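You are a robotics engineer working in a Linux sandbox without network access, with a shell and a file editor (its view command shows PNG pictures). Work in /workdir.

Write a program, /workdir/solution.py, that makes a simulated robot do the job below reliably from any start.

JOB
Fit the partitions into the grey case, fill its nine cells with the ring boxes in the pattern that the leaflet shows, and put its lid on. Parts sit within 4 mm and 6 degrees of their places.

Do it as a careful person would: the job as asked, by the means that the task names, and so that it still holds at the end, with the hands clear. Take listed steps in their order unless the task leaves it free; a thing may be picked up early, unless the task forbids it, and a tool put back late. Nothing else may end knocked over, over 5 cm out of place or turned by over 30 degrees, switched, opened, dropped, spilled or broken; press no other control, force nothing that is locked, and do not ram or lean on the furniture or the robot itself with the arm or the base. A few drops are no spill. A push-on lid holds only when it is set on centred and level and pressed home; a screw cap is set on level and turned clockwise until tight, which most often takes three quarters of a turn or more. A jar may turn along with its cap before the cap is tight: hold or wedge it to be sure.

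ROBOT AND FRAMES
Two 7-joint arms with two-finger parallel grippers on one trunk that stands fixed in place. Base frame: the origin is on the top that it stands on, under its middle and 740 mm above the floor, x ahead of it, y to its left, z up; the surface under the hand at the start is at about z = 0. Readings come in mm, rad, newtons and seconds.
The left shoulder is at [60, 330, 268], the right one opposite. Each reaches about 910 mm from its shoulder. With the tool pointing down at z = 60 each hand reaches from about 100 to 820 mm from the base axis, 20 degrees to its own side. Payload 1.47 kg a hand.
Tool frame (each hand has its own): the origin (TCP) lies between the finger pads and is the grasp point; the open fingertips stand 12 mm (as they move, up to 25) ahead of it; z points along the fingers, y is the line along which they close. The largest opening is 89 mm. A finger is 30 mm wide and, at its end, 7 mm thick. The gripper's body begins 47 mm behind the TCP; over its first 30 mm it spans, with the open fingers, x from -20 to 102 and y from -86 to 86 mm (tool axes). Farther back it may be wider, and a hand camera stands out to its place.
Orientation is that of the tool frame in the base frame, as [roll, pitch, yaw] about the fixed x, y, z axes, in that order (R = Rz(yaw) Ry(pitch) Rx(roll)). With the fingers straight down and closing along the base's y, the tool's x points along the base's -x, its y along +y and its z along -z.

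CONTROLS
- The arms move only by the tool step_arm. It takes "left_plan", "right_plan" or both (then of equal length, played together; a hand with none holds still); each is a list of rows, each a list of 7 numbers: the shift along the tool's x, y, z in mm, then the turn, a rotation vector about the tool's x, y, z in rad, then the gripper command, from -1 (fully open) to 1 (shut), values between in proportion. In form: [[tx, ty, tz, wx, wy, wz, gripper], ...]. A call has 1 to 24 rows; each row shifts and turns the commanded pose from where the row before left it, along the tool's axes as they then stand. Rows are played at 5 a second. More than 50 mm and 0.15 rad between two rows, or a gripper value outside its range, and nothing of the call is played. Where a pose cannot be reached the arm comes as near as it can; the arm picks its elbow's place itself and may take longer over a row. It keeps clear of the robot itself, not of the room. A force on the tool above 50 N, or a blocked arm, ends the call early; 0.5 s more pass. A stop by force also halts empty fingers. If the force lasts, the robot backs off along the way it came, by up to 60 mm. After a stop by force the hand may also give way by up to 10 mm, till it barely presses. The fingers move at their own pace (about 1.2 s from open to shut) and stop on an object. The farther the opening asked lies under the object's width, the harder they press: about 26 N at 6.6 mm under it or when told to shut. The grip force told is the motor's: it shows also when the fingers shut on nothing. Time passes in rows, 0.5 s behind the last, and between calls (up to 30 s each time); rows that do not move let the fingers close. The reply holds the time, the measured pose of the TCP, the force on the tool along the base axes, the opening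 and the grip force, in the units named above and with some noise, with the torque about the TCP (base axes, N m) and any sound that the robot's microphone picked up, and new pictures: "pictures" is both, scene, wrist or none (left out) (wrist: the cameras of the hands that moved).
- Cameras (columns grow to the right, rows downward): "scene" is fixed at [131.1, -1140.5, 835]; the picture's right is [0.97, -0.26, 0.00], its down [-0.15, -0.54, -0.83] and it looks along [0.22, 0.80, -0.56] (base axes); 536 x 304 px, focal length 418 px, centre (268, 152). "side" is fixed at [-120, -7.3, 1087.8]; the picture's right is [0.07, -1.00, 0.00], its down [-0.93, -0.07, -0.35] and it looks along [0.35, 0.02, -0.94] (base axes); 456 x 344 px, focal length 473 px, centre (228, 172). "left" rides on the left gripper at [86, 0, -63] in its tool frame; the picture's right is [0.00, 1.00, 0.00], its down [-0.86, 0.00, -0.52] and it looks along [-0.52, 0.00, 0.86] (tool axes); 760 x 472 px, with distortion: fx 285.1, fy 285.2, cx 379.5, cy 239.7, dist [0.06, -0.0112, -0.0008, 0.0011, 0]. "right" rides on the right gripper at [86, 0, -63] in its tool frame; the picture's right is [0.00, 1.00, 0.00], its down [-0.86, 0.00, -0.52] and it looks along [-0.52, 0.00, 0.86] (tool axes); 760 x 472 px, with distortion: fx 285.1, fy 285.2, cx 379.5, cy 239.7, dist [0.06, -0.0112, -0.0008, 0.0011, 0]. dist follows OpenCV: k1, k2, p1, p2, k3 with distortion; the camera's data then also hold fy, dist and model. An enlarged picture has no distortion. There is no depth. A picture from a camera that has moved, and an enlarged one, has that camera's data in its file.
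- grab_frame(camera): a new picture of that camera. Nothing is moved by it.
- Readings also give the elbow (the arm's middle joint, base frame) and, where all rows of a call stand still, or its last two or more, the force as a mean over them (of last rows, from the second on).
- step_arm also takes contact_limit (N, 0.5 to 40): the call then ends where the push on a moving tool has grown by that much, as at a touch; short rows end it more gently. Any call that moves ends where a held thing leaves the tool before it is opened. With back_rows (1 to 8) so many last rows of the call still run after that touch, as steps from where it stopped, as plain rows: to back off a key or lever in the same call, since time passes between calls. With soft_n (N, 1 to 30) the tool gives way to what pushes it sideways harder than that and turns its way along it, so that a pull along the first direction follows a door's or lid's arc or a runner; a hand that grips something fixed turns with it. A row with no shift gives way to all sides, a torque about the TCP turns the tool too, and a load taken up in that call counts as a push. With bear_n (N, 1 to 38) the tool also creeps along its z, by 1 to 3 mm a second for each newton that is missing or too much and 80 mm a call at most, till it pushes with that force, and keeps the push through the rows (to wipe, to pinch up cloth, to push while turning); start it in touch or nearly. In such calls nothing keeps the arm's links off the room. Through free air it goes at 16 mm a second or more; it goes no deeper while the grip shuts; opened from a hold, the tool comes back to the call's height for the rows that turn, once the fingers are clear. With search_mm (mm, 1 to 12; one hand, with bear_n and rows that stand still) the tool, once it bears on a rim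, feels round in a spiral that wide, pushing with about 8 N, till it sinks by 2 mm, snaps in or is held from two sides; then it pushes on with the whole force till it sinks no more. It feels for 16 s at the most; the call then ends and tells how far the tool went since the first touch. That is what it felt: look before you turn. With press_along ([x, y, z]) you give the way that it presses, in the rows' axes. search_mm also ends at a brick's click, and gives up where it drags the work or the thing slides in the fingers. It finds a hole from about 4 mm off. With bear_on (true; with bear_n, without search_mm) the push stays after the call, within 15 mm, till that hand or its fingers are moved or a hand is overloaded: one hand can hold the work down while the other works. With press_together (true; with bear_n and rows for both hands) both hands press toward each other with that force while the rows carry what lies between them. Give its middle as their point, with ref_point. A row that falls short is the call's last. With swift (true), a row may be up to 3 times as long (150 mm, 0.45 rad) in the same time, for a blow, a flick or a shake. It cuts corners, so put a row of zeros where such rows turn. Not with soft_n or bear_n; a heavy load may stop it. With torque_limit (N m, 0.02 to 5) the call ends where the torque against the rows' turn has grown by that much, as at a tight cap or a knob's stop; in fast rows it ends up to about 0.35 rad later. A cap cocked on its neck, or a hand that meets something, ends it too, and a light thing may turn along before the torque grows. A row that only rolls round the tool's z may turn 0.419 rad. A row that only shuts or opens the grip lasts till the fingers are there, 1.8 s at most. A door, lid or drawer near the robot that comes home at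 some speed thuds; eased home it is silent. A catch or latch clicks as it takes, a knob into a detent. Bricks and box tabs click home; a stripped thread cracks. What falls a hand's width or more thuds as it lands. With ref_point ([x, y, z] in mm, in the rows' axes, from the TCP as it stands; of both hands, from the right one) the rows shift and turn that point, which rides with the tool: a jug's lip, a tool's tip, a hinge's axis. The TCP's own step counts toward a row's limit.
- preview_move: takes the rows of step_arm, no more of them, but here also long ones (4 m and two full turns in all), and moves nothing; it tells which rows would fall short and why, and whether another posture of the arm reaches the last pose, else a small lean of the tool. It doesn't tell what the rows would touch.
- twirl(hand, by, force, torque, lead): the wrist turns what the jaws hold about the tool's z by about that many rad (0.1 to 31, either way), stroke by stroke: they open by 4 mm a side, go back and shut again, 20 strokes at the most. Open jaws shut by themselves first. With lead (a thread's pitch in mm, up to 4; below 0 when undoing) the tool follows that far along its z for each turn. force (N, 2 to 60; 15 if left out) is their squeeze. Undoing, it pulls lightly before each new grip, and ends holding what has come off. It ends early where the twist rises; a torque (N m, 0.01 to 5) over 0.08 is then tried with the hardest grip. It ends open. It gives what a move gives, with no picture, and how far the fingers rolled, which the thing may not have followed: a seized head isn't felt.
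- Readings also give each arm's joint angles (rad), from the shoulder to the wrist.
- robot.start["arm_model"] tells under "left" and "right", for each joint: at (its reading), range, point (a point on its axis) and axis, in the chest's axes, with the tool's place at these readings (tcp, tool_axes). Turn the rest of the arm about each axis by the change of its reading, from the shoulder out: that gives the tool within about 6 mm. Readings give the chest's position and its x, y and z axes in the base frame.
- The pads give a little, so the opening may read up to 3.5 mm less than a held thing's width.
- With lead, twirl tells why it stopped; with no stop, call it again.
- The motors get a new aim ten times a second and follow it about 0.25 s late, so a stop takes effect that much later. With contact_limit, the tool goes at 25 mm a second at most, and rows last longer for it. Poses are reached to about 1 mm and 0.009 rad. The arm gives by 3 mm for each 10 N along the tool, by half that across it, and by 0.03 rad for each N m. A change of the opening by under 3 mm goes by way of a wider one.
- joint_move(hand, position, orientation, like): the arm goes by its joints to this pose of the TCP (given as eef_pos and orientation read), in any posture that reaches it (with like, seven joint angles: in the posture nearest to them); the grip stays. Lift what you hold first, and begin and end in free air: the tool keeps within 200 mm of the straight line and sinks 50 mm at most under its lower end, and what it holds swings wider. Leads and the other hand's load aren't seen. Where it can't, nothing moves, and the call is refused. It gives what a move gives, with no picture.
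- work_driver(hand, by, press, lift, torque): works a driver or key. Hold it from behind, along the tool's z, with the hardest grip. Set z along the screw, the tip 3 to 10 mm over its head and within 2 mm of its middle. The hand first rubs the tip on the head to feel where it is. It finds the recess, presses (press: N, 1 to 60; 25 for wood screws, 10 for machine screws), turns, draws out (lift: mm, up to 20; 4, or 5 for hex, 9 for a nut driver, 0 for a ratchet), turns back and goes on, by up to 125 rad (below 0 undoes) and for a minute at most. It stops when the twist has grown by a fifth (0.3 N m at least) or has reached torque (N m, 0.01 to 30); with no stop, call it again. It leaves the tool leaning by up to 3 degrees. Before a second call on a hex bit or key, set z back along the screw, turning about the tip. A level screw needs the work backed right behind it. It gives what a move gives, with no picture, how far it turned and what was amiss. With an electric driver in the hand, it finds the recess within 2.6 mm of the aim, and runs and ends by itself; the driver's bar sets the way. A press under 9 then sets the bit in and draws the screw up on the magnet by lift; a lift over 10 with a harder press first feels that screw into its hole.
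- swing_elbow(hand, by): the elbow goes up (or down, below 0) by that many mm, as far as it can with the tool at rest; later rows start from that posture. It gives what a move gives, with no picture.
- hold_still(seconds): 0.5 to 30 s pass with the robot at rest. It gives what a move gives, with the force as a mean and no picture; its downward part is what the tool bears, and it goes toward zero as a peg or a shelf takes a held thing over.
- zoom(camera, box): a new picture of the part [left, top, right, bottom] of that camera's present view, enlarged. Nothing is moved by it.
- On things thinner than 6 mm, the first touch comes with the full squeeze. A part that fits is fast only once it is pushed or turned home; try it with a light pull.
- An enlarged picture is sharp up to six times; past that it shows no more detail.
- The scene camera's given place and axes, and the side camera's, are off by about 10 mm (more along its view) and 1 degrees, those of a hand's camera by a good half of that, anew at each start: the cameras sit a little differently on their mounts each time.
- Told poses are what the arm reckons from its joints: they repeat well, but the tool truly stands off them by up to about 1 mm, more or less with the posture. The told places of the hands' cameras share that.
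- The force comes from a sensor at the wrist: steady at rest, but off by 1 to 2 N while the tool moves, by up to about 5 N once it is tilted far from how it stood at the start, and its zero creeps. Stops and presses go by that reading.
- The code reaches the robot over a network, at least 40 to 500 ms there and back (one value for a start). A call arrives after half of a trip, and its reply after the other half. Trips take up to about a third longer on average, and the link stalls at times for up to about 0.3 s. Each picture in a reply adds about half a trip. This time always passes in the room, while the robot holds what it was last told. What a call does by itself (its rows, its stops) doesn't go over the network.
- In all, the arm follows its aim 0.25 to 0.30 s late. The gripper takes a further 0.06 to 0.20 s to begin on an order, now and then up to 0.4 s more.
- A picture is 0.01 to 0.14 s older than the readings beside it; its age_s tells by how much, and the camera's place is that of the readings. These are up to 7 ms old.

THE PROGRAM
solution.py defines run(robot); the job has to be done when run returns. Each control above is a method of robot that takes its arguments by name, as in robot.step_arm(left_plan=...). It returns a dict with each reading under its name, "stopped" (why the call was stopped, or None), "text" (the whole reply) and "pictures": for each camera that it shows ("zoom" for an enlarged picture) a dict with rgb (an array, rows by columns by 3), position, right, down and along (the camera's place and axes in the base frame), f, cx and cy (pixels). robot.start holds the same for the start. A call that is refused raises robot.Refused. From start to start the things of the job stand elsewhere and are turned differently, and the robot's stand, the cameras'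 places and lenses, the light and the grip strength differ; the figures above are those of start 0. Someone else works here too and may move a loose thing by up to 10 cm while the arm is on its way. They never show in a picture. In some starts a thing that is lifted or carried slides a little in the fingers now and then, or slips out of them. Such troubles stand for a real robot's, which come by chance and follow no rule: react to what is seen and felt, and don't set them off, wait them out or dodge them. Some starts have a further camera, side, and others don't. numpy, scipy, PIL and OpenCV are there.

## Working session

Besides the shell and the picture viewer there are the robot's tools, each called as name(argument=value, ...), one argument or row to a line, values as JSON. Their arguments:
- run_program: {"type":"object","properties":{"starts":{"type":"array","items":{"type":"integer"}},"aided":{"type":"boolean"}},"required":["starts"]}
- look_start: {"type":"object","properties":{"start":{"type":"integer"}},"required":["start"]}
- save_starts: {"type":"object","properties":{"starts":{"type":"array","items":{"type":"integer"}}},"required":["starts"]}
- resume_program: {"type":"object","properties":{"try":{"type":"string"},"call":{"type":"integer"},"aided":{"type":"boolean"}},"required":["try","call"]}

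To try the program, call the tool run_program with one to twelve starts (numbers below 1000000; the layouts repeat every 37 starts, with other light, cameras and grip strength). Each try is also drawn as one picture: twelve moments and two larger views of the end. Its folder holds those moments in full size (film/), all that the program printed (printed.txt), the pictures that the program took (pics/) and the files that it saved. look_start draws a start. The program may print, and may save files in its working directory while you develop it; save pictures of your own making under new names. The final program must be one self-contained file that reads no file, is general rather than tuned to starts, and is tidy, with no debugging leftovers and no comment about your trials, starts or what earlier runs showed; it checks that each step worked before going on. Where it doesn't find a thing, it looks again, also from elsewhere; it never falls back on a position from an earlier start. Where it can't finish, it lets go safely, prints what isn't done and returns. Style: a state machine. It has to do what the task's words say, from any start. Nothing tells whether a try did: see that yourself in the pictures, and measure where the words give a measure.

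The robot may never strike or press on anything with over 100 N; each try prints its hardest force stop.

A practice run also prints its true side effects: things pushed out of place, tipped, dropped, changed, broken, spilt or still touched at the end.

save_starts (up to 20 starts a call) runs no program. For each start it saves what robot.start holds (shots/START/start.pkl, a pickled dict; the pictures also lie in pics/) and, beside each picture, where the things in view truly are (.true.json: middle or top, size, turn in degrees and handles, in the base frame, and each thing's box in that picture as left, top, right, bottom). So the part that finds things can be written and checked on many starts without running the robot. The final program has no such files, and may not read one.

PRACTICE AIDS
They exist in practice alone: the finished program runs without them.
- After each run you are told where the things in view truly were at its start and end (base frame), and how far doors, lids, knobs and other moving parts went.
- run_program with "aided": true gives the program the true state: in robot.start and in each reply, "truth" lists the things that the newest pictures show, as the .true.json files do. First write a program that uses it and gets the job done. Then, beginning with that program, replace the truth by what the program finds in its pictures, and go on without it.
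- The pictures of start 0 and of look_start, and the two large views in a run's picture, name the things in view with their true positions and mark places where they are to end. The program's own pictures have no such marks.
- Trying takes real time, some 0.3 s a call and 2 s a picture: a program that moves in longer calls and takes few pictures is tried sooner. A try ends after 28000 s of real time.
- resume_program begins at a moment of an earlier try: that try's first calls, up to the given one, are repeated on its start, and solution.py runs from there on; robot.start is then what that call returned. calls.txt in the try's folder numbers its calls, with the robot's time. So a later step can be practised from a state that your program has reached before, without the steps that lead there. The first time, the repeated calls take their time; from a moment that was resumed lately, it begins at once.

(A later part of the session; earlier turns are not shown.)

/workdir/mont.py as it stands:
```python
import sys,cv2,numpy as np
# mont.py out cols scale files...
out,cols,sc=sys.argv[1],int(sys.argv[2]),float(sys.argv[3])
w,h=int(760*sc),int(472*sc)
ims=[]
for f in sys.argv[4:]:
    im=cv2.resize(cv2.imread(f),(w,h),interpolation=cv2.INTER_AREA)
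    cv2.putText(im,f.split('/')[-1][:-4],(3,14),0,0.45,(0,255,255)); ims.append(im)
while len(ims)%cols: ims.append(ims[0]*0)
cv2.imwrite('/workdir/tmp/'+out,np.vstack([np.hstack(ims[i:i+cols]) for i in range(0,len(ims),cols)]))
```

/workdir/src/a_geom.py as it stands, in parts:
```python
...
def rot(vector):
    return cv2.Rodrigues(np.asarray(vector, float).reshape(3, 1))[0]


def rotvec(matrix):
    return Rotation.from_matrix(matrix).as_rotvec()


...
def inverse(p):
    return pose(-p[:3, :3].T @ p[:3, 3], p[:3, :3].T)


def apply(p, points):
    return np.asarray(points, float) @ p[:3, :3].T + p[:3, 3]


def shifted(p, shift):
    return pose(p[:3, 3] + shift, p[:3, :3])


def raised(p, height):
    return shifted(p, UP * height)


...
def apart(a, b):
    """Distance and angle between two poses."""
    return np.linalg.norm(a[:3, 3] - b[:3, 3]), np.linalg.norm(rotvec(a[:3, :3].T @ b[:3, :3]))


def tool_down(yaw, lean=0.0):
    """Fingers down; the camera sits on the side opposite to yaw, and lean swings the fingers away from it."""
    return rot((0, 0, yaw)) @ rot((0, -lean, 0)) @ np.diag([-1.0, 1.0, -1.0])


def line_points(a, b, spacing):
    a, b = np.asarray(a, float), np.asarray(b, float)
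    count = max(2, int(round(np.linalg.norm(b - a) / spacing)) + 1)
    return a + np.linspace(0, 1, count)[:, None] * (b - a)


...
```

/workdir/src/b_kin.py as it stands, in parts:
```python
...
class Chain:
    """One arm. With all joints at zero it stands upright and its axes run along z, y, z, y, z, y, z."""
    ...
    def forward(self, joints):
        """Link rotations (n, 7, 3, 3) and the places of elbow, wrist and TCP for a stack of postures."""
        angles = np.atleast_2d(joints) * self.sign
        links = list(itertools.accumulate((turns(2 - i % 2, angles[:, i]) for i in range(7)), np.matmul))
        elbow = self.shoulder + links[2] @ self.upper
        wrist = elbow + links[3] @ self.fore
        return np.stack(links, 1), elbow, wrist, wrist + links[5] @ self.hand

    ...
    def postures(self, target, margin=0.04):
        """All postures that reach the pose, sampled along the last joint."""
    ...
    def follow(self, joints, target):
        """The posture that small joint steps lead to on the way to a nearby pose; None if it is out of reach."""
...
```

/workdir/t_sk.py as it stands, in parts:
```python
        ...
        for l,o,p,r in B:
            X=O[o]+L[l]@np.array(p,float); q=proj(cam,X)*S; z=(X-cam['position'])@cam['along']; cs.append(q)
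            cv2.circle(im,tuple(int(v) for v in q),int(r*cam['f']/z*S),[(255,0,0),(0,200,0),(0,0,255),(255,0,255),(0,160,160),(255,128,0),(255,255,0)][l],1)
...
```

View /workdir/tmp/a.png

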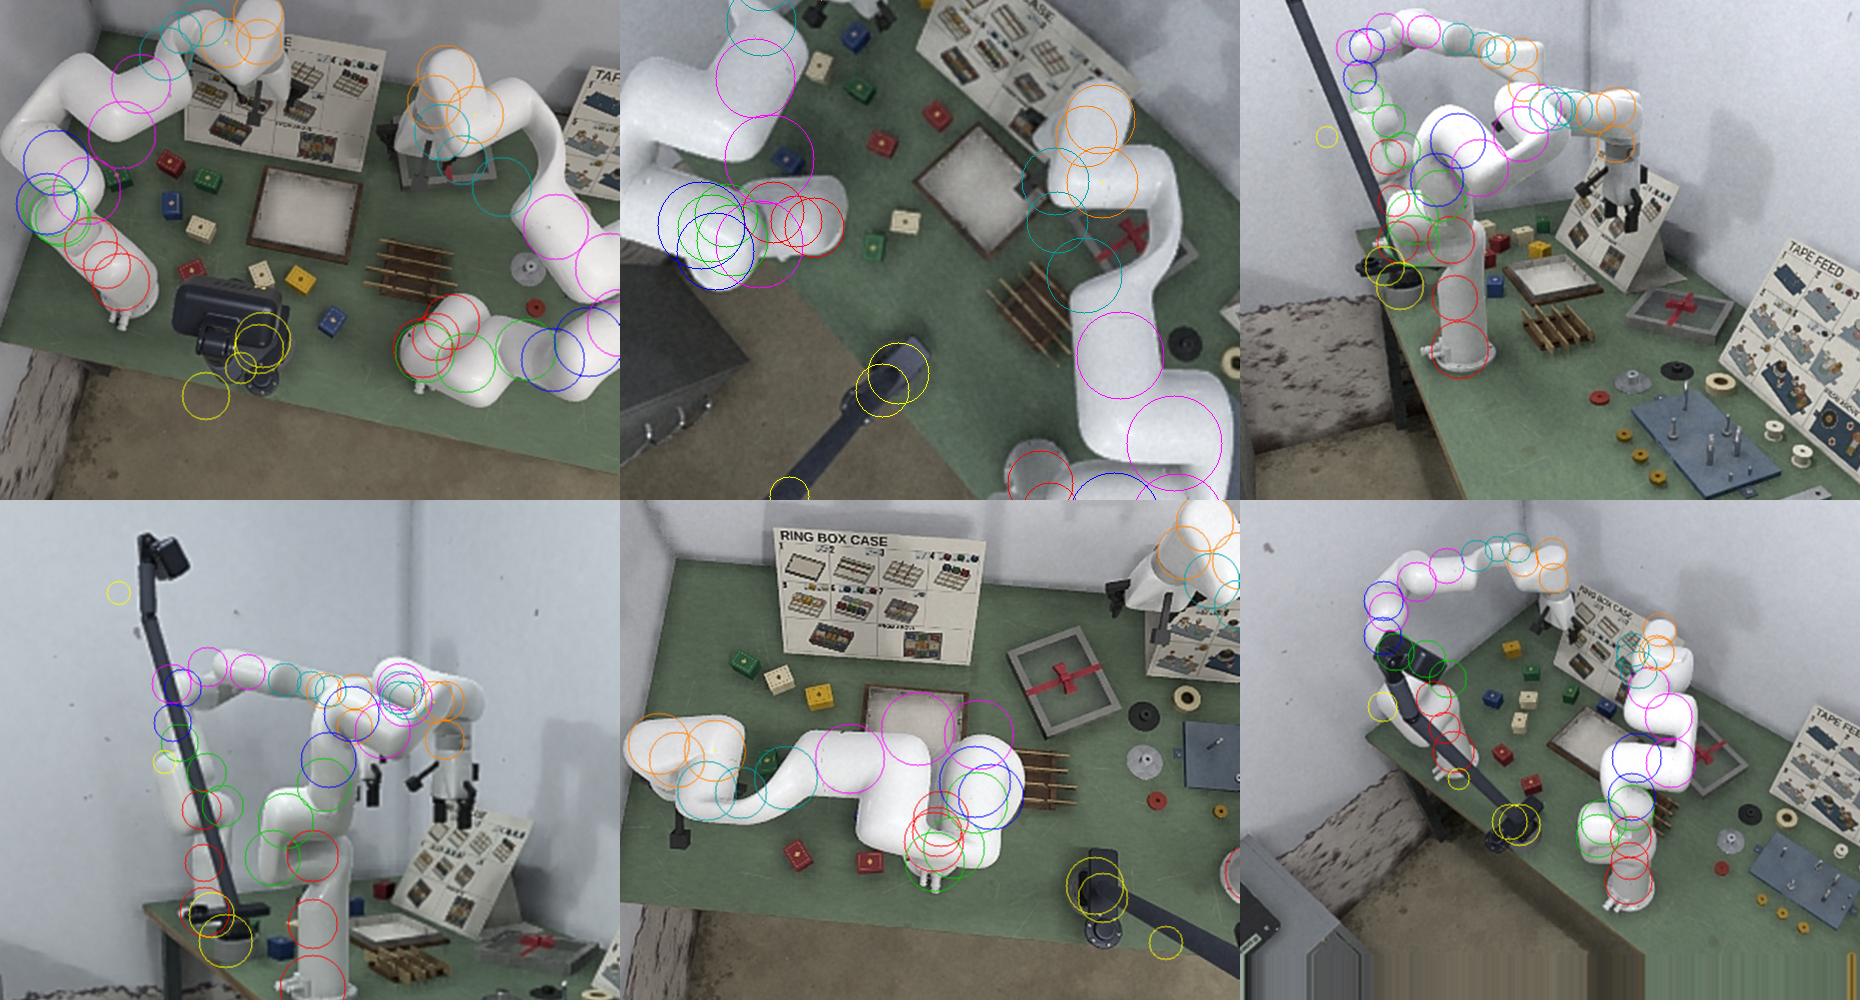

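```bash
cd /workdir; cat > tmp/balls.txt <<'E'
[(0,0,(0,0,-255),63),(0,0,(0,0,-130),48),(0,0,(0,0,0),50),(1,0,(0,70,0),52),(1,0,(0,65,95),52),(1,0,(0,0,110),50),(1,0,(0,0,180),48),(2,1,(-52,0,-50),48),(2,1,(0,0,0),50),(3,1,(0,-70,0),50),(3,1,(-72,-65,65),50),(3,1,(-77,0,75),48),(3,1,(-77,0,160),45),(4,2,(0,-20,-130),38),(4,2,(0,-65,-75),32),(4,2,(0,-65,0),42),(5,2,(0,0,0),44),(5,2,(-76,0,-15),44),(5,2,(-76,0,70),44),(6,2,(0,0,0),2)]
E
sed -i 's/X=O\[o\]+L\[l\]@np.array(p,float)/X=O[o]+L[l]@(np.array(p,float)*[1,c.sign[0],1])/; s/\[((0,0,30),60).*25)\]:/[((0,0,30),50),((25,0,90),35),((-45,0,90),45),((-85,0,420),25),((-150,0,720),25),((-120,0,810),70)]:/' t_sk.py; python3 t_sk.py
```

```text
(no output)
```

View /workdir/tmp/a.png

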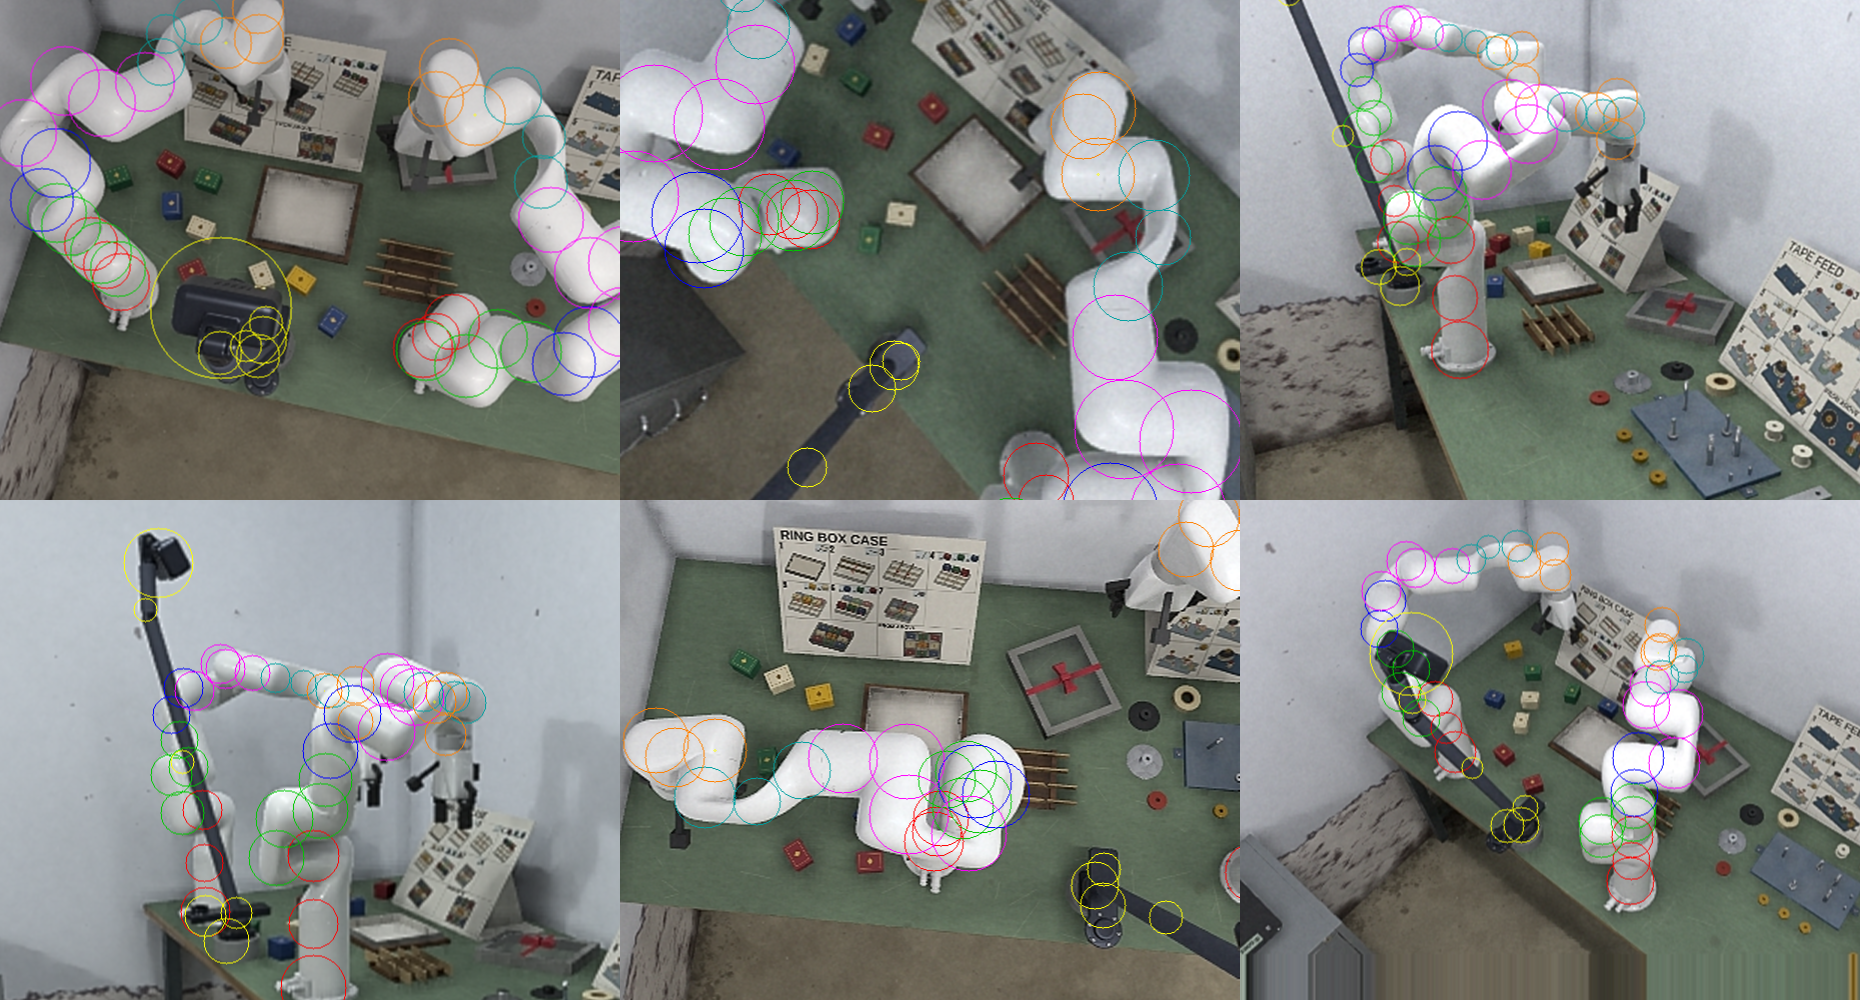

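```bash
cd /workdir; cat > src/c_room.py <<'E'

# ---------------------------------------------------------------- clearance

MAX_OPENING = 88.8
# link, joint that it is measured from (shoulder, elbow, wrist), x, y, z, radius; the left arm is the mirror image
ARM_BALLS = np.array([
    (0, 0, 0, 0, -262, 62), (0, 0, 0, 0, -200, 48), (0, 0, 0, 0, -150, 48), (0, 0, 0, 0, -100, 48),
    (0, 0, 0, 0, -50, 48), (0, 0, 0, 0, 0, 52), (1, 0, 0, 70, 0, 54), (1, 0, 0, 65, 95, 54), (1, 0, 0, 0, 110, 50),
    (1, 0, 0, 0, 180, 48), (2, 1, -52, 0, -50, 48), (2, 1, 0, 0, 0, 52), (3, 1, 0, -70, 0, 52),
    (3, 1, -72, -65, 65, 52), (3, 1, -77, 0, 75, 50), (3, 1, -77, 0, 160, 45), (4, 2, 0, -20, -130, 40),
    (4, 2, 0, -55, -75, 38), (4, 2, 0, -62, 0, 44), (5, 2, 0, 0, 0, 44), (5, 2, -76, 0, -15, 44),
    (5, 2, -76, 0, 35, 42), (5, 2, -76, 0, 85, 42)], float)
FOOT, FAR_LINKS = slice(0, 7), slice(16, None)
POST_BALLS = np.array([(0, 0, 25, 52), (25, 0, 90, 38), (-45, 0, 90, 48), (-120, 0, 810, 80)]
                      + [(*p, 32) for p in line_points((-40, 0, 130), (-150, 0, 720), 50)], float)


def tip_reach(opening):
    """How far the fingertips stand ahead of the TCP."""
    return float(np.interp(opening, (0, 22, 40, 53, 67, 89), (24.6, 25.0, 24.0, 22.3, 19.4, 14.5)))


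def tool_balls(opening):
    """Fingers, gripper and camera as balls (x, y, z, radius) in the tool frame."""
    y, z = opening / 2, tip_reach(opening)
    finger = [(x, y + dy, z - dz, 1) for x in (-14, -5, 5, 14) for dy in (1, 6) for dz in (1, 11)]
    finger += [(x, y + 6.5, z - dz, 7) for x in (-8, 8) for dz in (24, 36)]
    finger += [(0, y + 11, z - 46, 14), (0, y + 26, z - 61, 17), (0, y / 2 + 30, -75, 20), (0, 18, -105, 36)]
    finger = np.array(finger, float)
    rest = [(0, 0, -140, 42), (86, 0, -71, 25), (70, 0, -105, 18), (48, 0, -130, 18)]
    return np.vstack([finger, finger * (1, -1, 1, 1), rest])


def moved_balls(p, balls):
    return np.column_stack([apply(p, balls[:, :3]), balls[:, 3]])


def block_balls(half):
    """Points over the faces of a block, as balls of no size."""
    grid = np.array(list(itertools.product(*(np.linspace(-h, h, 2 + int(h / 16)) for h in half))))
    return np.column_stack([grid, np.zeros(len(grid))])


def ball_gap(balls, others):
    """Least gap between each set of balls in a stack and the other balls."""
    distance = np.linalg.norm(balls[..., :, None, :3] - others[..., None, :, :3], axis=-1)
    return (distance - balls[..., :, None, 3] - others[..., None, :, 3]).min((-1, -2))


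def block_gap(balls, blocks):
    """Least gap between each set of balls in a stack and the blocks, given as (pose, half sizes)."""
    least = np.full(balls.shape[:-2], 1000.0)
    for place, half in blocks:
        outside = np.abs(apply(inverse(place), balls[..., :3])) - half
        distance = np.linalg.norm(np.maximum(outside, 0), axis=-1) + np.minimum(outside.max(-1), 0)
        least = np.minimum(least, (distance - balls[..., 3]).min(-1))
    return least


def arm_balls(chain, joints):
    """The balls of the links and the poses of the tool for a stack of postures."""
    links, elbow, wrist, tcp = chain.forward(joints)
    origins = np.stack([np.broadcast_to(chain.shoulder, elbow.shape), elbow, wrist], 1)
    local = ARM_BALLS[:, 2:5] * (1, chain.sign[0], 1)
    centres = origins[:, ARM_BALLS[:, 1].astype(int)] + np.einsum(
        "nkij,kj->nki", links[:, ARM_BALLS[:, 0].astype(int)], local)
    radii = np.broadcast_to(ARM_BALLS[:, 5:], centres.shape[:2] + (1,))
    return np.concatenate([centres, radii], 2), links[:, 6] @ chain.mount, tcp


def all_balls(chain, joints, tool):
    """The balls of the links and those of the tool for a stack of postures."""
    links, turn, tcp = arm_balls(chain, joints)
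    centres = tcp[:, None] + tool[:, :3] @ turn.transpose(0, 2, 1)
    return links, np.concatenate([centres, np.broadcast_to(tool[:, 3:], centres.shape[:2] + (1,))], 2)


class Space:
    """The room that one arm has: walls, things on the table, and the rest of the robot."""

    WALL_MARGIN, ROBOT_MARGIN, THING_MARGIN = 22.0, 10.0, 10.0

    def __init__(self, chain, tool, walls, things, other_arm):
        self.chain, self.tool, self.walls, self.things = chain, tool, walls, things
        self.robot = np.vstack([POST_BALLS, other_arm[other_arm[:, 3] > 10]])

    def slack(self, joints, with_things=True):
        """By how much each posture is clear beyond the margins."""
        links, tool = all_balls(self.chain, joints, self.tool)
        moving = links[:, FOOT.stop - 1:]
        coarse = tool[:, (self.tool[:, 3] > 5) | (np.arange(len(self.tool)) % 3 == 0)]
        both = np.concatenate([moving, coarse], 1)
        slack = np.minimum(block_gap(both, self.walls) - self.WALL_MARGIN, moving[:, :, 2].min(1) - 130)
        own = np.minimum(ball_gap(np.concatenate([links[:, FAR_LINKS], coarse], 1), links[:, FOOT]),
                         ball_gap(coarse, links[:, 7:18]))
        slack = np.minimum(slack, np.minimum(own, ball_gap(both, self.robot)) - self.ROBOT_MARGIN)
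        if with_things:
            slack = np.minimum(slack, block_gap(tool, self.things) - self.THING_MARGIN)
        return slack

    def best_postures(self, target, near=None, count=3):
        """A few clear postures for the pose, unlike each other, as (cost, joints), the best first."""
        found = self.chain.postures(target)[::2]
        if not len(found):
            return []
        to_limit = np.minimum(found - self.chain.low, self.chain.high - found)
        cost = ((600 - self.chain.forward(found)[1][:, 2]) / 300 + 0.25 * found[:, 2] ** 2 + 0.25 * found[:, 4] ** 2
                + 1.5 * np.exp(-to_limit / 0.2).sum(1) + 1.5 * np.exp(-np.abs(found[:, 5]) / 0.2)
                + 1.5 * np.exp(-(found[:, 3] - 0.4) / 0.25))
        if near is not None:
            cost += 0.15 * np.abs(found - near).sum(1)
        slack = self.slack(found, with_things=False)
        cost += 2.0 * np.exp(-np.maximum(slack, 0) / 12)
        best = []
        for i in np.argsort(cost):
            if slack[i] > 0 and all(np.abs(found[i] - joints).max() > 0.6 for _, joints in best):
                best.append((cost[i], found[i]))
                if len(best) == count:
                    break
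        return best

    def passable(self, way, floor=0.0):
        for a, b in zip(way, way[1:]):
            between = line_points(a, b, 0.05)
            if self.slack(between[::6]).min() < floor or self.slack(between).min() < floor:
                return False
        return True

    def route(self, start, goal):
        """Postures to go through, by straight joint moves; None if no way is found."""
        floor = min(0.0, self.slack(np.array([start, goal])).min() - 2)
        ends = [(start, goal)]
        for height in (0, 25, 60, 130, 220):
            if height:
                lifted = [self.chain.follow(q, raised(self.chain.tool(q), height)) for q in (start, goal)]
                ends.append(tuple(old if new is None else new for old, new in zip(ends[-1], lifted)))
            a, b = ends[-1]
            low = [self.chain.tool(q)[2, 3] for q in (a, b)]
            middle = self.chain.tool((a + b) / 2)
            bowed = self.chain.follow((a + b) / 2, raised(middle, max(0.0, max(low) - middle[2, 3])))
            for way in ([start, a, b, goal], [start, a, bowed, b, goal]):
                if all(q is not None for q in way) and self.passable(way, floor):
                    return way[1:]
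        dice = np.random.default_rng(1)
        for attempt in range(240):
            a, b = ends[attempt % len(ends)]
            spread = 0.25 + attempt / 250
            vias = [np.clip(a + (b - a) * share + dice.normal(0, spread, 7) * (1, 0.6, 1, 0.8, 0.6, 0.6, 0.6),
                            self.chain.low + 0.1, self.chain.high - 0.1)
                    for share in ((0.5,), (0.2, 0.8))[attempt % 2]]
            way = [start, a, *vias, b, goal]
            if self.slack(np.array(vias)).min() > 10 and self.passable(way, floor):
                return way[1:]
        return None

E
cat > src/d_arm.py <<'E'

# ---------------------------------------------------------------- moving

class Trouble(Exception):
    """A step did not work; the state that tried it may look again and retry."""


class Arm:
    """One arm with its gripper: keeps the newest readings and plays moves."""

    def __init__(self, robot, name, readings):
        self.robot, self.name, self.readings = robot, name, readings
        self.chain = Chain(robot.start["arm_model"][name], robot.start["chest position"])
        self.opening = MAX_OPENING
        self.load = np.zeros((0, 4))
        self.mount_error = np.zeros(6)
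        self.calibrated = False
        self.aim = self.pose

    def reading(self, key):
        return np.array(self.readings[f"{self.name}_{key}"], float)

    @property
    def pose(self):
        return pose(self.reading("eef_pos"), Rotation.from_euler("xyz", self.reading("orientation")).as_matrix())

    @property
    def joints(self):
        return self.reading("joint angles")

    @property
    def width(self):
        return float(self.reading("grip_width"))

    @property
    def balls(self):
        return np.vstack([tool_balls(self.width), self.load])

    @property
    def parking(self):
        """High over its own side, with the shoulder's bulge turned to the back."""
        side = self.chain.sign[0]
        return np.array([1.45 * side, -0.1, -1.45 * side, 1.25, 0.0, 1.9, -1.6 * side]) * self.chain.sign

    def note(self, reply):
        self.readings.update(reply)
        return reply

    def play(self, rows, **options):
        command = float(np.clip(1 - 2 * self.opening / MAX_OPENING, -1, 1))
        plan = [[float(value) for value in row] + [command] for row in rows]
        return self.note(self.robot.step_arm(**{f"{self.name}_plan": plan}, **options))

    def rows_to(self, target, step):
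        turn = rotvec(self.aim[:3, :3].T @ target[:3, :3])
        shift = target[:3, 3] - self.aim[:3, 3]
        count = int(max(1, math.ceil(np.linalg.norm(shift) / step), math.ceil(np.linalg.norm(turn) / min(0.1, step / 150))))
        return [np.r_[(self.aim[:3, :3] @ rot(turn * i / count)).T @ shift / count, turn / count] for i in range(count)]

    def glide(self, target, step=20.0, **options):
        """Goes straight to the pose; tells whether the move ran to its end."""
        rows = self.rows_to(target, step)
        for first in range(0, len(rows), 24):
            if self.play(rows[first:first + 24], **options)["stopped"]:
                self.aim = self.pose
                return False
        self.aim = target if apart(self.pose, target)[0] < 3 else self.pose
        return True

    def can_glide(self, target):
        reply = self.robot.preview_move(**{f"{self.name}_plan": [
            [float(value) for value in row] + [float(1 - 2 * self.opening / MAX_OPENING)]
            for row in self.rows_to(target, 45)]})
        return "every row is in reach" in reply["text"]

    def grip(self, opening):
        self.opening = opening
        self.play([np.zeros(6)])

    def joint_move(self, joints):
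        target = self.chain.tool(joints)
        reply = self.note(self.robot.joint_move(
            hand=self.name, position=target[:3, 3].tolist(), like=np.asarray(joints).tolist(),
            orientation=Rotation.from_matrix(target[:3, :3]).as_euler("xyz").tolist()))
        self.aim = self.pose if reply["stopped"] else target
        return not reply["stopped"]

    def legs(self, start, goal):
        """Splits a joint move until the tool keeps near the straight line between the ends of each part."""
        path = self.chain.forward(start + np.linspace(0, 1, 9)[:, None] * (goal - start))[3]
        stray = np.linalg.norm(path - (path[0] + np.linspace(0, 1, 9)[:, None] * (path[-1] - path[0])), axis=1)
        if stray.max() < 120 and path[:, 2].min() > min(path[0, 2], path[-1, 2]) - 30:
            return [goal] if np.abs(goal - start).max() > 0.004 else []
        return self.legs(start, (start + goal) / 2) + self.legs((start + goal) / 2, goal)

E
cat > e5.py <<'E'
def run(robot):
    np.set_printoptions(precision=3,suppress=True,linewidth=200)
    rd=dict(robot.start); A=Arm(robot,'right',rd); B=Arm(robot,'left',rd)
    def st(tag,a=A): 
        p=a.pose; print(tag,p[:3,3],'err',p[:3,3]-a.aim[:3,3],rotvec(p[:3,:3]@a.aim[:3,:3].T),'q',a.joints,'F',a.reading('contact_force'),'T',a.reading('wrist_torque'),'w',a.width,a.reading('grip_force'),rd['stopped'],rd['t'], rd['text'][rd['text'].find('chest axes'):].split('\n')[1:])
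    def travel(a,T):
        o=B if a is A else A
        sp=Space(a.chain,a.balls,[],[],np.vstack([b[0] for b in all_balls(o.chain,o.joints,o.balls)]))
        q=T if T.ndim==1 else sp.best_postures(T,a.joints)[0][1]
        for w in sp.route(a.joints,q):
            for l in a.legs(a.joints,w):
                if np.abs(l-a.joints).max()>0.02: a.joint_move(l); print('  like',l); st('jm',a)
    travel(B,B.parking)
    R=tool_down(-math.pi/2)
    travel(A,pose([337,-10,100],R))
    for k in range(10):
        A.glide(shifted(A.aim,[0,0.2,0])); st('dy')
    for k in range(6):
        A.glide(shifted(A.aim,[0,0,-1])); st('dz')
    A.note(robot.hold_still(seconds=2)); st('hold')
    for k in range(3):
        A.glide(A.aim); st('zero')
    A.grip(16); st('grip')
    travel(A,pose([263.5,-265+12,100],R))
    A.glide(pose([263.5,-265+12,41],R),contact_limit=5); st('down')
    robot.grab_frame(camera='right')
    A.grip(0); st('close')
    robot.grab_frame(camera='right')
    A.glide(pose([263.5,-265+12,80],R)); st('up')
    robot.grab_frame(camera='right')
    travel(A,pose([393.5,-9.6+12,75],R))
    A.glide(pose([393.5,-9.6+12,65],R)); st('hover')
    robot.grab_frame(camera='right')
    for z in range(63,35,-3):
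        ok=A.glide(pose([393.5,-9.6+12,z],R),step=1,contact_limit=4); st('ins')
        if not ok: break
    robot.grab_frame(camera='right')
    A.grip(16); st('open')
    A.glide(raised(A.aim,60)); 
    r=robot.grab_frame(camera='right'); print([t for t in r['truth'] if 'part' in t['name']])
E
cat > mk2.sh <<'E'
#!/bin/bash
cat src/a_geom.py src/b_kin.py src/c_room.py src/d_arm.py $1 > solution.py
E
chmod +x mk2.sh; ./mk2.sh e5.py
```

```text
(no output)
```

run_program(
  starts=[0],
  aided=true,
)

```text
start 0: the program ran to its end; ended at 60 s after 50 calls; force stops 0; side effects: none; picture: runs/008_start0/film.png
truly, at the start (base frame, mm): long partition middle [229.0, -265.0, 17.0], turned -90.0 degrees; short partition middle [297.0, -265.0, 17.0], turned -90.0 degrees; long partition middle [263.0, -265.0, 17.0], turned -90.0 degrees; short partition middle [331.0, -265.0, 17.0], turned -90.0 degrees; red ring box middle [192.0, 100.0, 20.0], turned 158.0 degrees; green ring box middle [206.0, 307.0, 20.0], turned 88.0 degrees; blue ring box middle [192.0, 10.0, 20.0], turned 109.0 degrees; cream ring box middle [381.0, 315.0, 20.0], turned -24.0 degrees; yellow ring box middle [405.0, 183.0, 20.0], turned -91.0 degrees; cream ring box middle [503.0, 338.0, 20.0], turned -121.0 degrees; blue ring box middle [161.0, 209.0, 20.0], turned -24.0 degrees; green ring box middle [187.0, -70.0, 20.0], turned -120.0 degrees; red ring box middle [335.0, 399.0, 20.0], turned -38.0 degrees; window lid middle [498.0, -299.0, 24.0], turned 5.0 degrees; trade case middle [365.0, -10.0, 13.0], turned -90.0 degrees; case leaflet middle [578.0, 47.0, 133.0], turned -89.0 degrees
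truly, at the end (base frame, mm): long partition middle [229.0, -265.0, 17.0], turned -90.0 degrees; short partition middle [297.0, -265.0, 17.0], turned -90.0 degrees; long partition middle [394.0, -9.0, 14.0], turned -90.0 degrees; short partition middle [331.0, -265.0, 17.0], turned -90.0 degrees; red ring box middle [192.0, 100.0, 20.0], turned 158.0 degrees; green ring box middle [206.0, 307.0, 20.0], turned 88.0 degrees; blue ring box middle [192.0, 10.0, 20.0], turned 109.0 degrees; cream ring box middle [381.0, 315.0, 20.0], turned -24.0 degrees; yellow ring box middle [405.0, 183.0, 20.0], turned -91.0 degrees; cream ring box middle [503.0, 338.0, 20.0], turned -121.0 degrees; blue ring box middle [161.0, 209.0, 20.0], turned -24.0 degrees; green ring box middle [187.0, -70.0, 20.0], turned -120.0 degrees; red ring box middle [335.0, 399.0, 20.0], turned -38.0 degrees; window lid middle [498.0, -299.0, 24.0], turned 5.0 degrees; trade case middle [366.0, -10.0, 13.0], turned -90.0 degrees; case leaflet middle [578.0, 47.0, 133.0], turned -89.0 degrees
 [393.6   2.2  57.2] err [ 0.1 -0.2  0.2] [-0.002  0.004  0.002] q [ 0.801  0.279 -0.017  2.232  0.01   0.634 -0.796] F [ 0.   0.5 -0.5] T [-0.08  0.    0.01] w 2.7 22.9 None 47.5 []
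ins [394.    2.6  54. ] err [0.5 0.2 0. ] [-0.002  0.004  0.002] q [ 0.799  0.288 -0.017  2.232  0.01   0.625 -0.796] F [ 0.   0.3 -0.4] T [-0.05  0.01  0.01] w 2.7 22.7 None 48.8 []
ins [394.1   2.6  51.5] err [0.6 0.2 0.5] [-0.002  0.004  0.002] q [ 0.799  0.293 -0.016  2.232  0.01   0.62  -0.796] F [ 0.4 -0.1 -0.4] T [0.01 0.06 0.  ] w 2.7 22.9 None 50.1 []
ins [394.    2.4  48. ] err [ 0.5 -0.   0. ] [-0.002  0.004  0.002] q [ 0.799  0.302 -0.016  2.234  0.01   0.611 -0.796] F [ 0.1 -0.1 -0.3] T [0.03 0.01 0.  ] w 2.7 23.0 None 51.5 []
ins [393.2   2.5  44.3] err [-0.3  0.1 -0.7] [-0.002  0.004  0.002] q [ 0.799  0.309 -0.014  2.236  0.01   0.6   -0.796] F [ 0.3 -0.2 -0.8] T [0.02 0.03 0.01] w 2.7 22.4 None 52.8 []
ins [393.7   2.9  42.2] err [0.2 0.5 0.2] [-0.002  0.004  0.002] q [ 0.799  0.314 -0.014  2.236  0.01   0.595 -0.796] F [ 0.   0.  -0.3] T [-0.02  0.    0.  ] w 2.7 22.9 None 54.1 []
ins [393.4   3.   38.5] err [-0.1  0.6 -0.5] [-0.002  0.004  0.002] q [ 0.798  0.323 -0.014  2.236  0.01   0.586 -0.796] F [-0.1  0.3 -0.4] T [-0.04 -0.02  0.01] w 2.7 23.1 None 55.5 []
ins [393.6   2.7  38.2] err [0. 0. 0.] [0. 0. 0.] q [ 0.796  0.325 -0.012  2.238  0.012  0.581 -0.798] F [ 0.1 -0.2  1. ] T [0.09 0.03 0.01] w 2.7 22.7 stopped in row 3 (right hand): the force on the tool changed by as much as was asked; the commanded pose now lies on the row's line, as far along as the tool got 57.3 ["stopped in row 3 (right hand): the force on the tool changed by as much as was asked; the commanded pose now lies on the row's line, as far along as the tool got"]
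open [393.6   2.7  38.2] err [0. 0. 0.] [0. 0. 0.] q [ 0.796  0.325 -0.012  2.238  0.01   0.581 -0.798] F [ 0.   0.  -0.1] T [-0.01  0.    0.01] w 15.9 0.1 None 58.7 []
[{'name': 'long partition', 'centre': [229.0, -265.0, 17.0], 'size': [199.0, 3.0, 22.0], 'yaw': -90.0, 'tilt': 0, 'foot_top_z': [6.0, 28.0]}, {'name': 'short partition', 'centre': [297.0, -265.0, 17.0], 'size': [163.0, 3.0, 22.0], 'yaw': -90.0, 'tilt': 0, 'foot_top_z': [6.0, 28.0]}, {'name': 'long partition', 'centre': [394.0, -9.0, 14.0], 'size': [199.0, 3.0, 22.0], 'yaw': -90.0, 'tilt': 0, 'foot_top_z': [3.0, 25.0]}, {'name': 'short partition', 'centre': [331.0, -265.0, 17.0], 'size': [163.0, 3.0, 22.0], 'yaw': -90.0, 'tilt': 0, 'foot_top_z': [6.0, 28.0]}]
```

```bash
cd /workdir; head -42 runs/008_start0/printed.txt | cut -c1-190; ls runs/008_start0/pics/*right.png;  python3 mont.py a.png 2 1 $(ls runs/008_start0/pics/*right.png | sed -n '3,6p')
```

```text
  like [ 1.45 -0.1  -1.45  1.25 -0.    1.9  -1.6 ]
jm [484.4 353.2 499.4] err [0.145 0.338 0.302] [-0.006 -0.004 -0.001] q [ 1.417 -0.091 -1.433  1.253  0.017  1.897 -1.613] F [-0.1 -0.4 -0.1] T [ 0.06  0.   -0.01] w 88.8 0.0 None 2.2 []
  like [ 1.45 -0.1  -1.45  1.25 -0.    1.9  -1.6 ]
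jm [484.4 353.2 499.3] err [0.145 0.338 0.202] [-0.006 -0.002 -0.003] q [ 1.419 -0.089 -1.438  1.251  0.019  1.897 -1.616] F [-0.2 -0.1 -0.2] T [ 0.01 -0.01  0.  ] w 88.8 0.1 None 3.1 []
  like [ 1.126  0.05  -0.269  2.39   0.021  0.703 -0.729]
jm [336.8  -9.7 100.3] err [-0.2  0.3  0.3] [-0.003  0.004  0.   ] q [ 1.299  0.058 -0.44   2.384  0.04   0.71  -0.744] F [ 0.1  0.3 -0.1] T [-0.03  0.01  0.  ] w 88.8 0.1 None 6.0 []
  like [ 1.126  0.05  -0.269  2.39   0.021  0.703 -0.729]
jm [337.1  -9.9 100.5] err [0.1 0.1 0.5] [-0.002  0.004  0.001] q [ 1.297  0.056 -0.442  2.384  0.04   0.71  -0.745] F [-0.3  0.3 -0.2] T [-0.04 -0.04  0.  ] w 88.8 0.0 None 7.2 []
dy [337.1  -9.9 100.5] err [ 0.1 -0.1  0.5] [-0.002  0.004  0.001] q [ 1.297  0.056 -0.442  2.384  0.04   0.71  -0.745] F [-0.1 -0.1 -0.2] T [ 0.01 -0.02  0.  ] w 88.8 0.1 None 8.1 []
dy [337.1  -9.9 100.5] err [ 0.1 -0.3  0.5] [-0.002  0.004  0.001] q [ 1.297  0.056 -0.442  2.384  0.04   0.71  -0.745] F [-0.2  0.2 -0.4] T [-0.03 -0.03  0.  ] w 88.8 0.1 None 9.0 []
dy [337.1  -9.9 100.5] err [ 0.1 -0.5  0.5] [-0.002  0.004  0.001] q [ 1.297  0.056 -0.442  2.384  0.04   0.71  -0.745] F [-0.2  0.1 -0.3] T [-0.02 -0.03  0.  ] w 88.8 0.1 None 9.9 []
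dy [337.3  -8.8 100.5] err [0.3 0.4 0.5] [-0.002  0.006  0.001] q [ 1.297  0.059 -0.44   2.382  0.042  0.71  -0.745] F [-0.5 -0.1 -0.3] T [ 0.01 -0.08  0.  ] w 88.8 0.1 None 10.9 []
dy [337.3  -8.8 100.5] err [0.3 0.2 0.5] [-0.002  0.004  0.001] q [ 1.297  0.059 -0.44   2.382  0.042  0.71  -0.745] F [-0.1 -0.1 -0.2] T [ 0.01 -0.02  0.  ] w 88.8 0.0 None 11.8 []
dy [337.3  -8.8 100.5] err [0.3 0.  0.5] [-0.002  0.004  0.001] q [ 1.297  0.059 -0.44   2.382  0.042  0.71  -0.745] F [-0.3  0.1 -0.1] T [-0.01 -0.05  0.  ] w 88.8 0.0 None 12.7 []
dy [337.3  -8.8 100.5] err [ 0.3 -0.2  0.5] [-0.002  0.004  0.001] q [ 1.297  0.059 -0.44   2.382  0.042  0.71  -0.745] F [ 0.   0.1 -0.1] T [-0.02 -0.01  0.01] w 88.8 0.1 None 13.7 []
dy [337.3  -8.8 100.5] err [ 0.3 -0.4  0.5] [-0.002  0.004  0.001] q [ 1.297  0.059 -0.44   2.382  0.042  0.71  -0.745] F [ 0.   0.  -0.3] T [0.   0.   0.01] w 88.8 0.1 None 14.6 []
dy [337.3  -8.8 100.5] err [ 0.3 -0.6  0.5] [-0.002  0.004  0.001] q [ 1.297  0.059 -0.44   2.382  0.042  0.71  -0.745] F [ 0.1 -0.1 -0.2] T [0.03 0.01 0.01] w 88.8 0.0 None 15.5 []
dy [337.4  -7.8 100.3] err [0.4 0.2 0.3] [-0.002  0.004  0.001] q [ 1.299  0.063 -0.44   2.379  0.044  0.712 -0.747] F [ 0.4  0.2 -0.5] T [-0.02  0.05  0.01] w 88.8 0.1 None 16.4 []
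dz [337.6  -7.9  99.3] err [0.6 0.1 0.3] [-0.002  0.006  0.001] q [ 1.297  0.065 -0.438  2.379  0.045  0.709 -0.747] F [0.2 0.5 0. ] T [-0.07  0.03  0.  ] w 88.8 0.0 None 17.4 []
dz [337.5  -8.1  98. ] err [ 0.5 -0.1  0. ] [-0.002  0.004  0.001] q [ 1.297  0.068 -0.438  2.381  0.047  0.705 -0.749] F [-0.7  0.  -0.2] T [ 0.   -0.11  0.02] w 88.8 0.0 None 18.3 []
dz [337.8  -8.   97.2] err [0.8 0.  0.2] [-0.002  0.004  0.001] q [ 1.297  0.07  -0.438  2.381  0.049  0.702 -0.75 ] F [ 0.1  0.1 -0.5] T [-0.01  0.01  0.01] w 88.8 0.1 None 19.2 []
dz [337.7  -7.9  96.1] err [0.7 0.1 0.1] [-0.002  0.004  0.001] q [ 1.297  0.072 -0.436  2.382  0.051  0.698 -0.752] F [ 0.   0.2 -0.3] T [-0.03  0.    0.  ] w 88.8 0.0 None 20.1 []
dz [337.4  -8.   94.9] err [ 0.4  0.  -0.1] [-0.002  0.004  0.001] q [ 1.295  0.075 -0.436  2.384  0.052  0.695 -0.752] F [ 0.2  0.1 -0.4] T [-0.01  0.02  0.01] w 88.8 0.1 None 21.1 []
dz [337.4  -8.2  93.9] err [ 0.4 -0.2 -0.1] [-0.002  0.004  0.001] q [ 1.295  0.077 -0.436  2.384  0.054  0.693 -0.754] F [-0.1 -0.1 -0.6] T [ 0.02 -0.03  0.01] w 88.8 0.1 None 22.0 []
hold [337.4  -8.3  94. ] err [ 0.4 -0.3  0. ] [-0.002  0.004  0.001] q [ 1.295  0.077 -0.436  2.384  0.054  0.693 -0.754] F [-0.1 -0.5 -0.2] T [ 0.07 -0.03  0.01] w 88.8 0.0 None 24.7 []
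zero [337.4  -8.3  94. ] err [ 0.4 -0.3  0. ] [-0.002  0.004  0.001] q [ 1.295  0.077 -0.436  2.384  0.054  0.693 -0.754] F [-0.1 -0.3 -0.1] T [ 0.05 -0.03  0.  ] w 88.8 0.1 None 25.6 []
zero [337.4  -8.3  94. ] err [ 0.4 -0.3  0. ] [-0.002  0.004  0.001] q [ 1.295  0.077 -0.436  2.384  0.054  0.693 -0.754] F [-0.3 -0.2 -0.2] T [ 0.04 -0.06  0.01] w 88.8 0.0 None 26.5 []
zero [337.4  -8.3  94. ] err [ 0.4 -0.3  0. ] [-0.002  0.004  0.001] q [ 1.295  0.077 -0.436  2.384  0.054  0.693 -0.754] F [ 0.2  0.  -0.3] T [0.   0.01 0.  ] w 88.8 0.1 None 27.4 []
grip [337.4  -8.3  93.9] err [ 0.4 -0.3 -0.1] [-0.002  0.004  0.001] q [ 1.295  0.077 -0.436  2.384  0.054  0.691 -0.754] F [ 0.4  0.1 -0.4] T [-0.02  0.04  0.  ] w 15.9 0.0 None 29.4 []
  like [ 0.63  -0.802 -0.352  3.055 -0.326  0.884 -0.979]
jm [ 263.8 -253.5   99.9] err [ 0.3 -0.5 -0.1] [ 0.006  0.001 -0.004] q [ 0.621 -0.803 -0.349  3.056 -0.318  0.88  -0.988] F [ 0.   0.3 -0.4] T [-0.04  0.    0.01] w 15.9 0.0 None 31.3 []
down [ 263.4 -253.2   40.6] err [-0.1 -0.2 -0.4] [ 0.002  0.004 -0.002] q [ 0.614 -0.501 -0.396  3.117 -0.372  0.525 -0.979] F [ 0.1  0.4 -0.1] T [-0.05  0.02  0.  ] w 15.9 0.1 None 34.4 []
close [ 263.4 -253.2   40.7] err [-0.1 -0.2 -0.3] [ 0.002  0.002 -0.002] q [ 0.613 -0.501 -0.394  3.117 -0.372  0.524 -0.979] F [ 0.1 -0.3 -0.3] T [0.05 0.02 0.01] w 2.7 22.9 None 36.2 []
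up [ 262.5 -253.2   80.3] err [-1.  -0.2  0.3] [ 0.002  0.002 -0.002] q [ 0.613 -0.724 -0.36   3.086 -0.333  0.777 -0.986] F [ 0.1 -0.1 -0.9] T [0.03 0.01 0.  ] w 2.7 22.7 None 37.7 []
  like [ 0.754  0.238  0.029  2.228 -0.011  0.676 -0.779]
jm [393.5   1.6  74.7] err [ 0.  -0.8 -0.3] [-0.002  0.004  0.002] q [ 0.803  0.237 -0.021  2.227  0.009  0.679 -0.798] F [-0.2  0.3 -0.6] T [-0.04 -0.03  0.01] w 2.7 23.1 None 40.8 []
  like [ 0.754  0.238  0.029  2.228 -0.011  0.676 -0.779]
jm [393.7   2.5  74.6] err [ 0.2  0.1 -0.4] [-0.002  0.004  0.002] q [ 0.803  0.241 -0.021  2.224  0.009  0.681 -0.796] F [ 0.   0.1 -0.5] T [-0.01 -0.01  0.01] w 2.7 22.5 None 42.5 []
hover [393.7   2.7  64.7] err [ 0.2  0.3 -0.3] [-0.002  0.004  0.002] q [ 0.803  0.262 -0.019  2.229  0.009  0.654 -0.796] F [ 0.2  0.1 -0.3] T [-0.01  0.02  0.  ] w 2.7 22.8 None 43.4 []
ins [393.8   2.3  62.4] err [ 0.3 -0.1 -0.6] [-0.002  0.004  0.002] q [ 0.801  0.269 -0.017  2.229  0.01   0.649 -0.796] F [-0.1 -0.3 -0.8] T [ 0.05 -0.03  0.01] w 2.7 23.4 None 44.8 []
ins [393.9   2.4  60.3] err [ 0.4 -0.   0.3] [-0.002  0.004  0.002] q [ 0.801  0.272 -0.017  2.231  0.01   0.642 -0.796] F [ 0.  -0.1 -0.2] T [ 0.01 -0.01  0.  ] w 2.7 23.8 None 46.2 []
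ins [393.6   2.2  57.2] err [ 0.1 -0.2  0.2] [-0.002  0.004  0.002] q [ 0.801  0.279 -0.017  2.232  0.01   0.634 -0.796] F [ 0.   0.5 -0.5] T [-0.08  0.    0.01] w 2.7 22.9 None 47.5 []
runs/008_start0/pics/000_right.png
runs/008_start0/pics/033_right.png
runs/008_start0/pics/035_right.png
runs/008_start0/pics/038_right.png
runs/008_start0/pics/043_right.png
runs/008_start0/pics/056_right.png
runs/008_start0/pics/060_right.png
```

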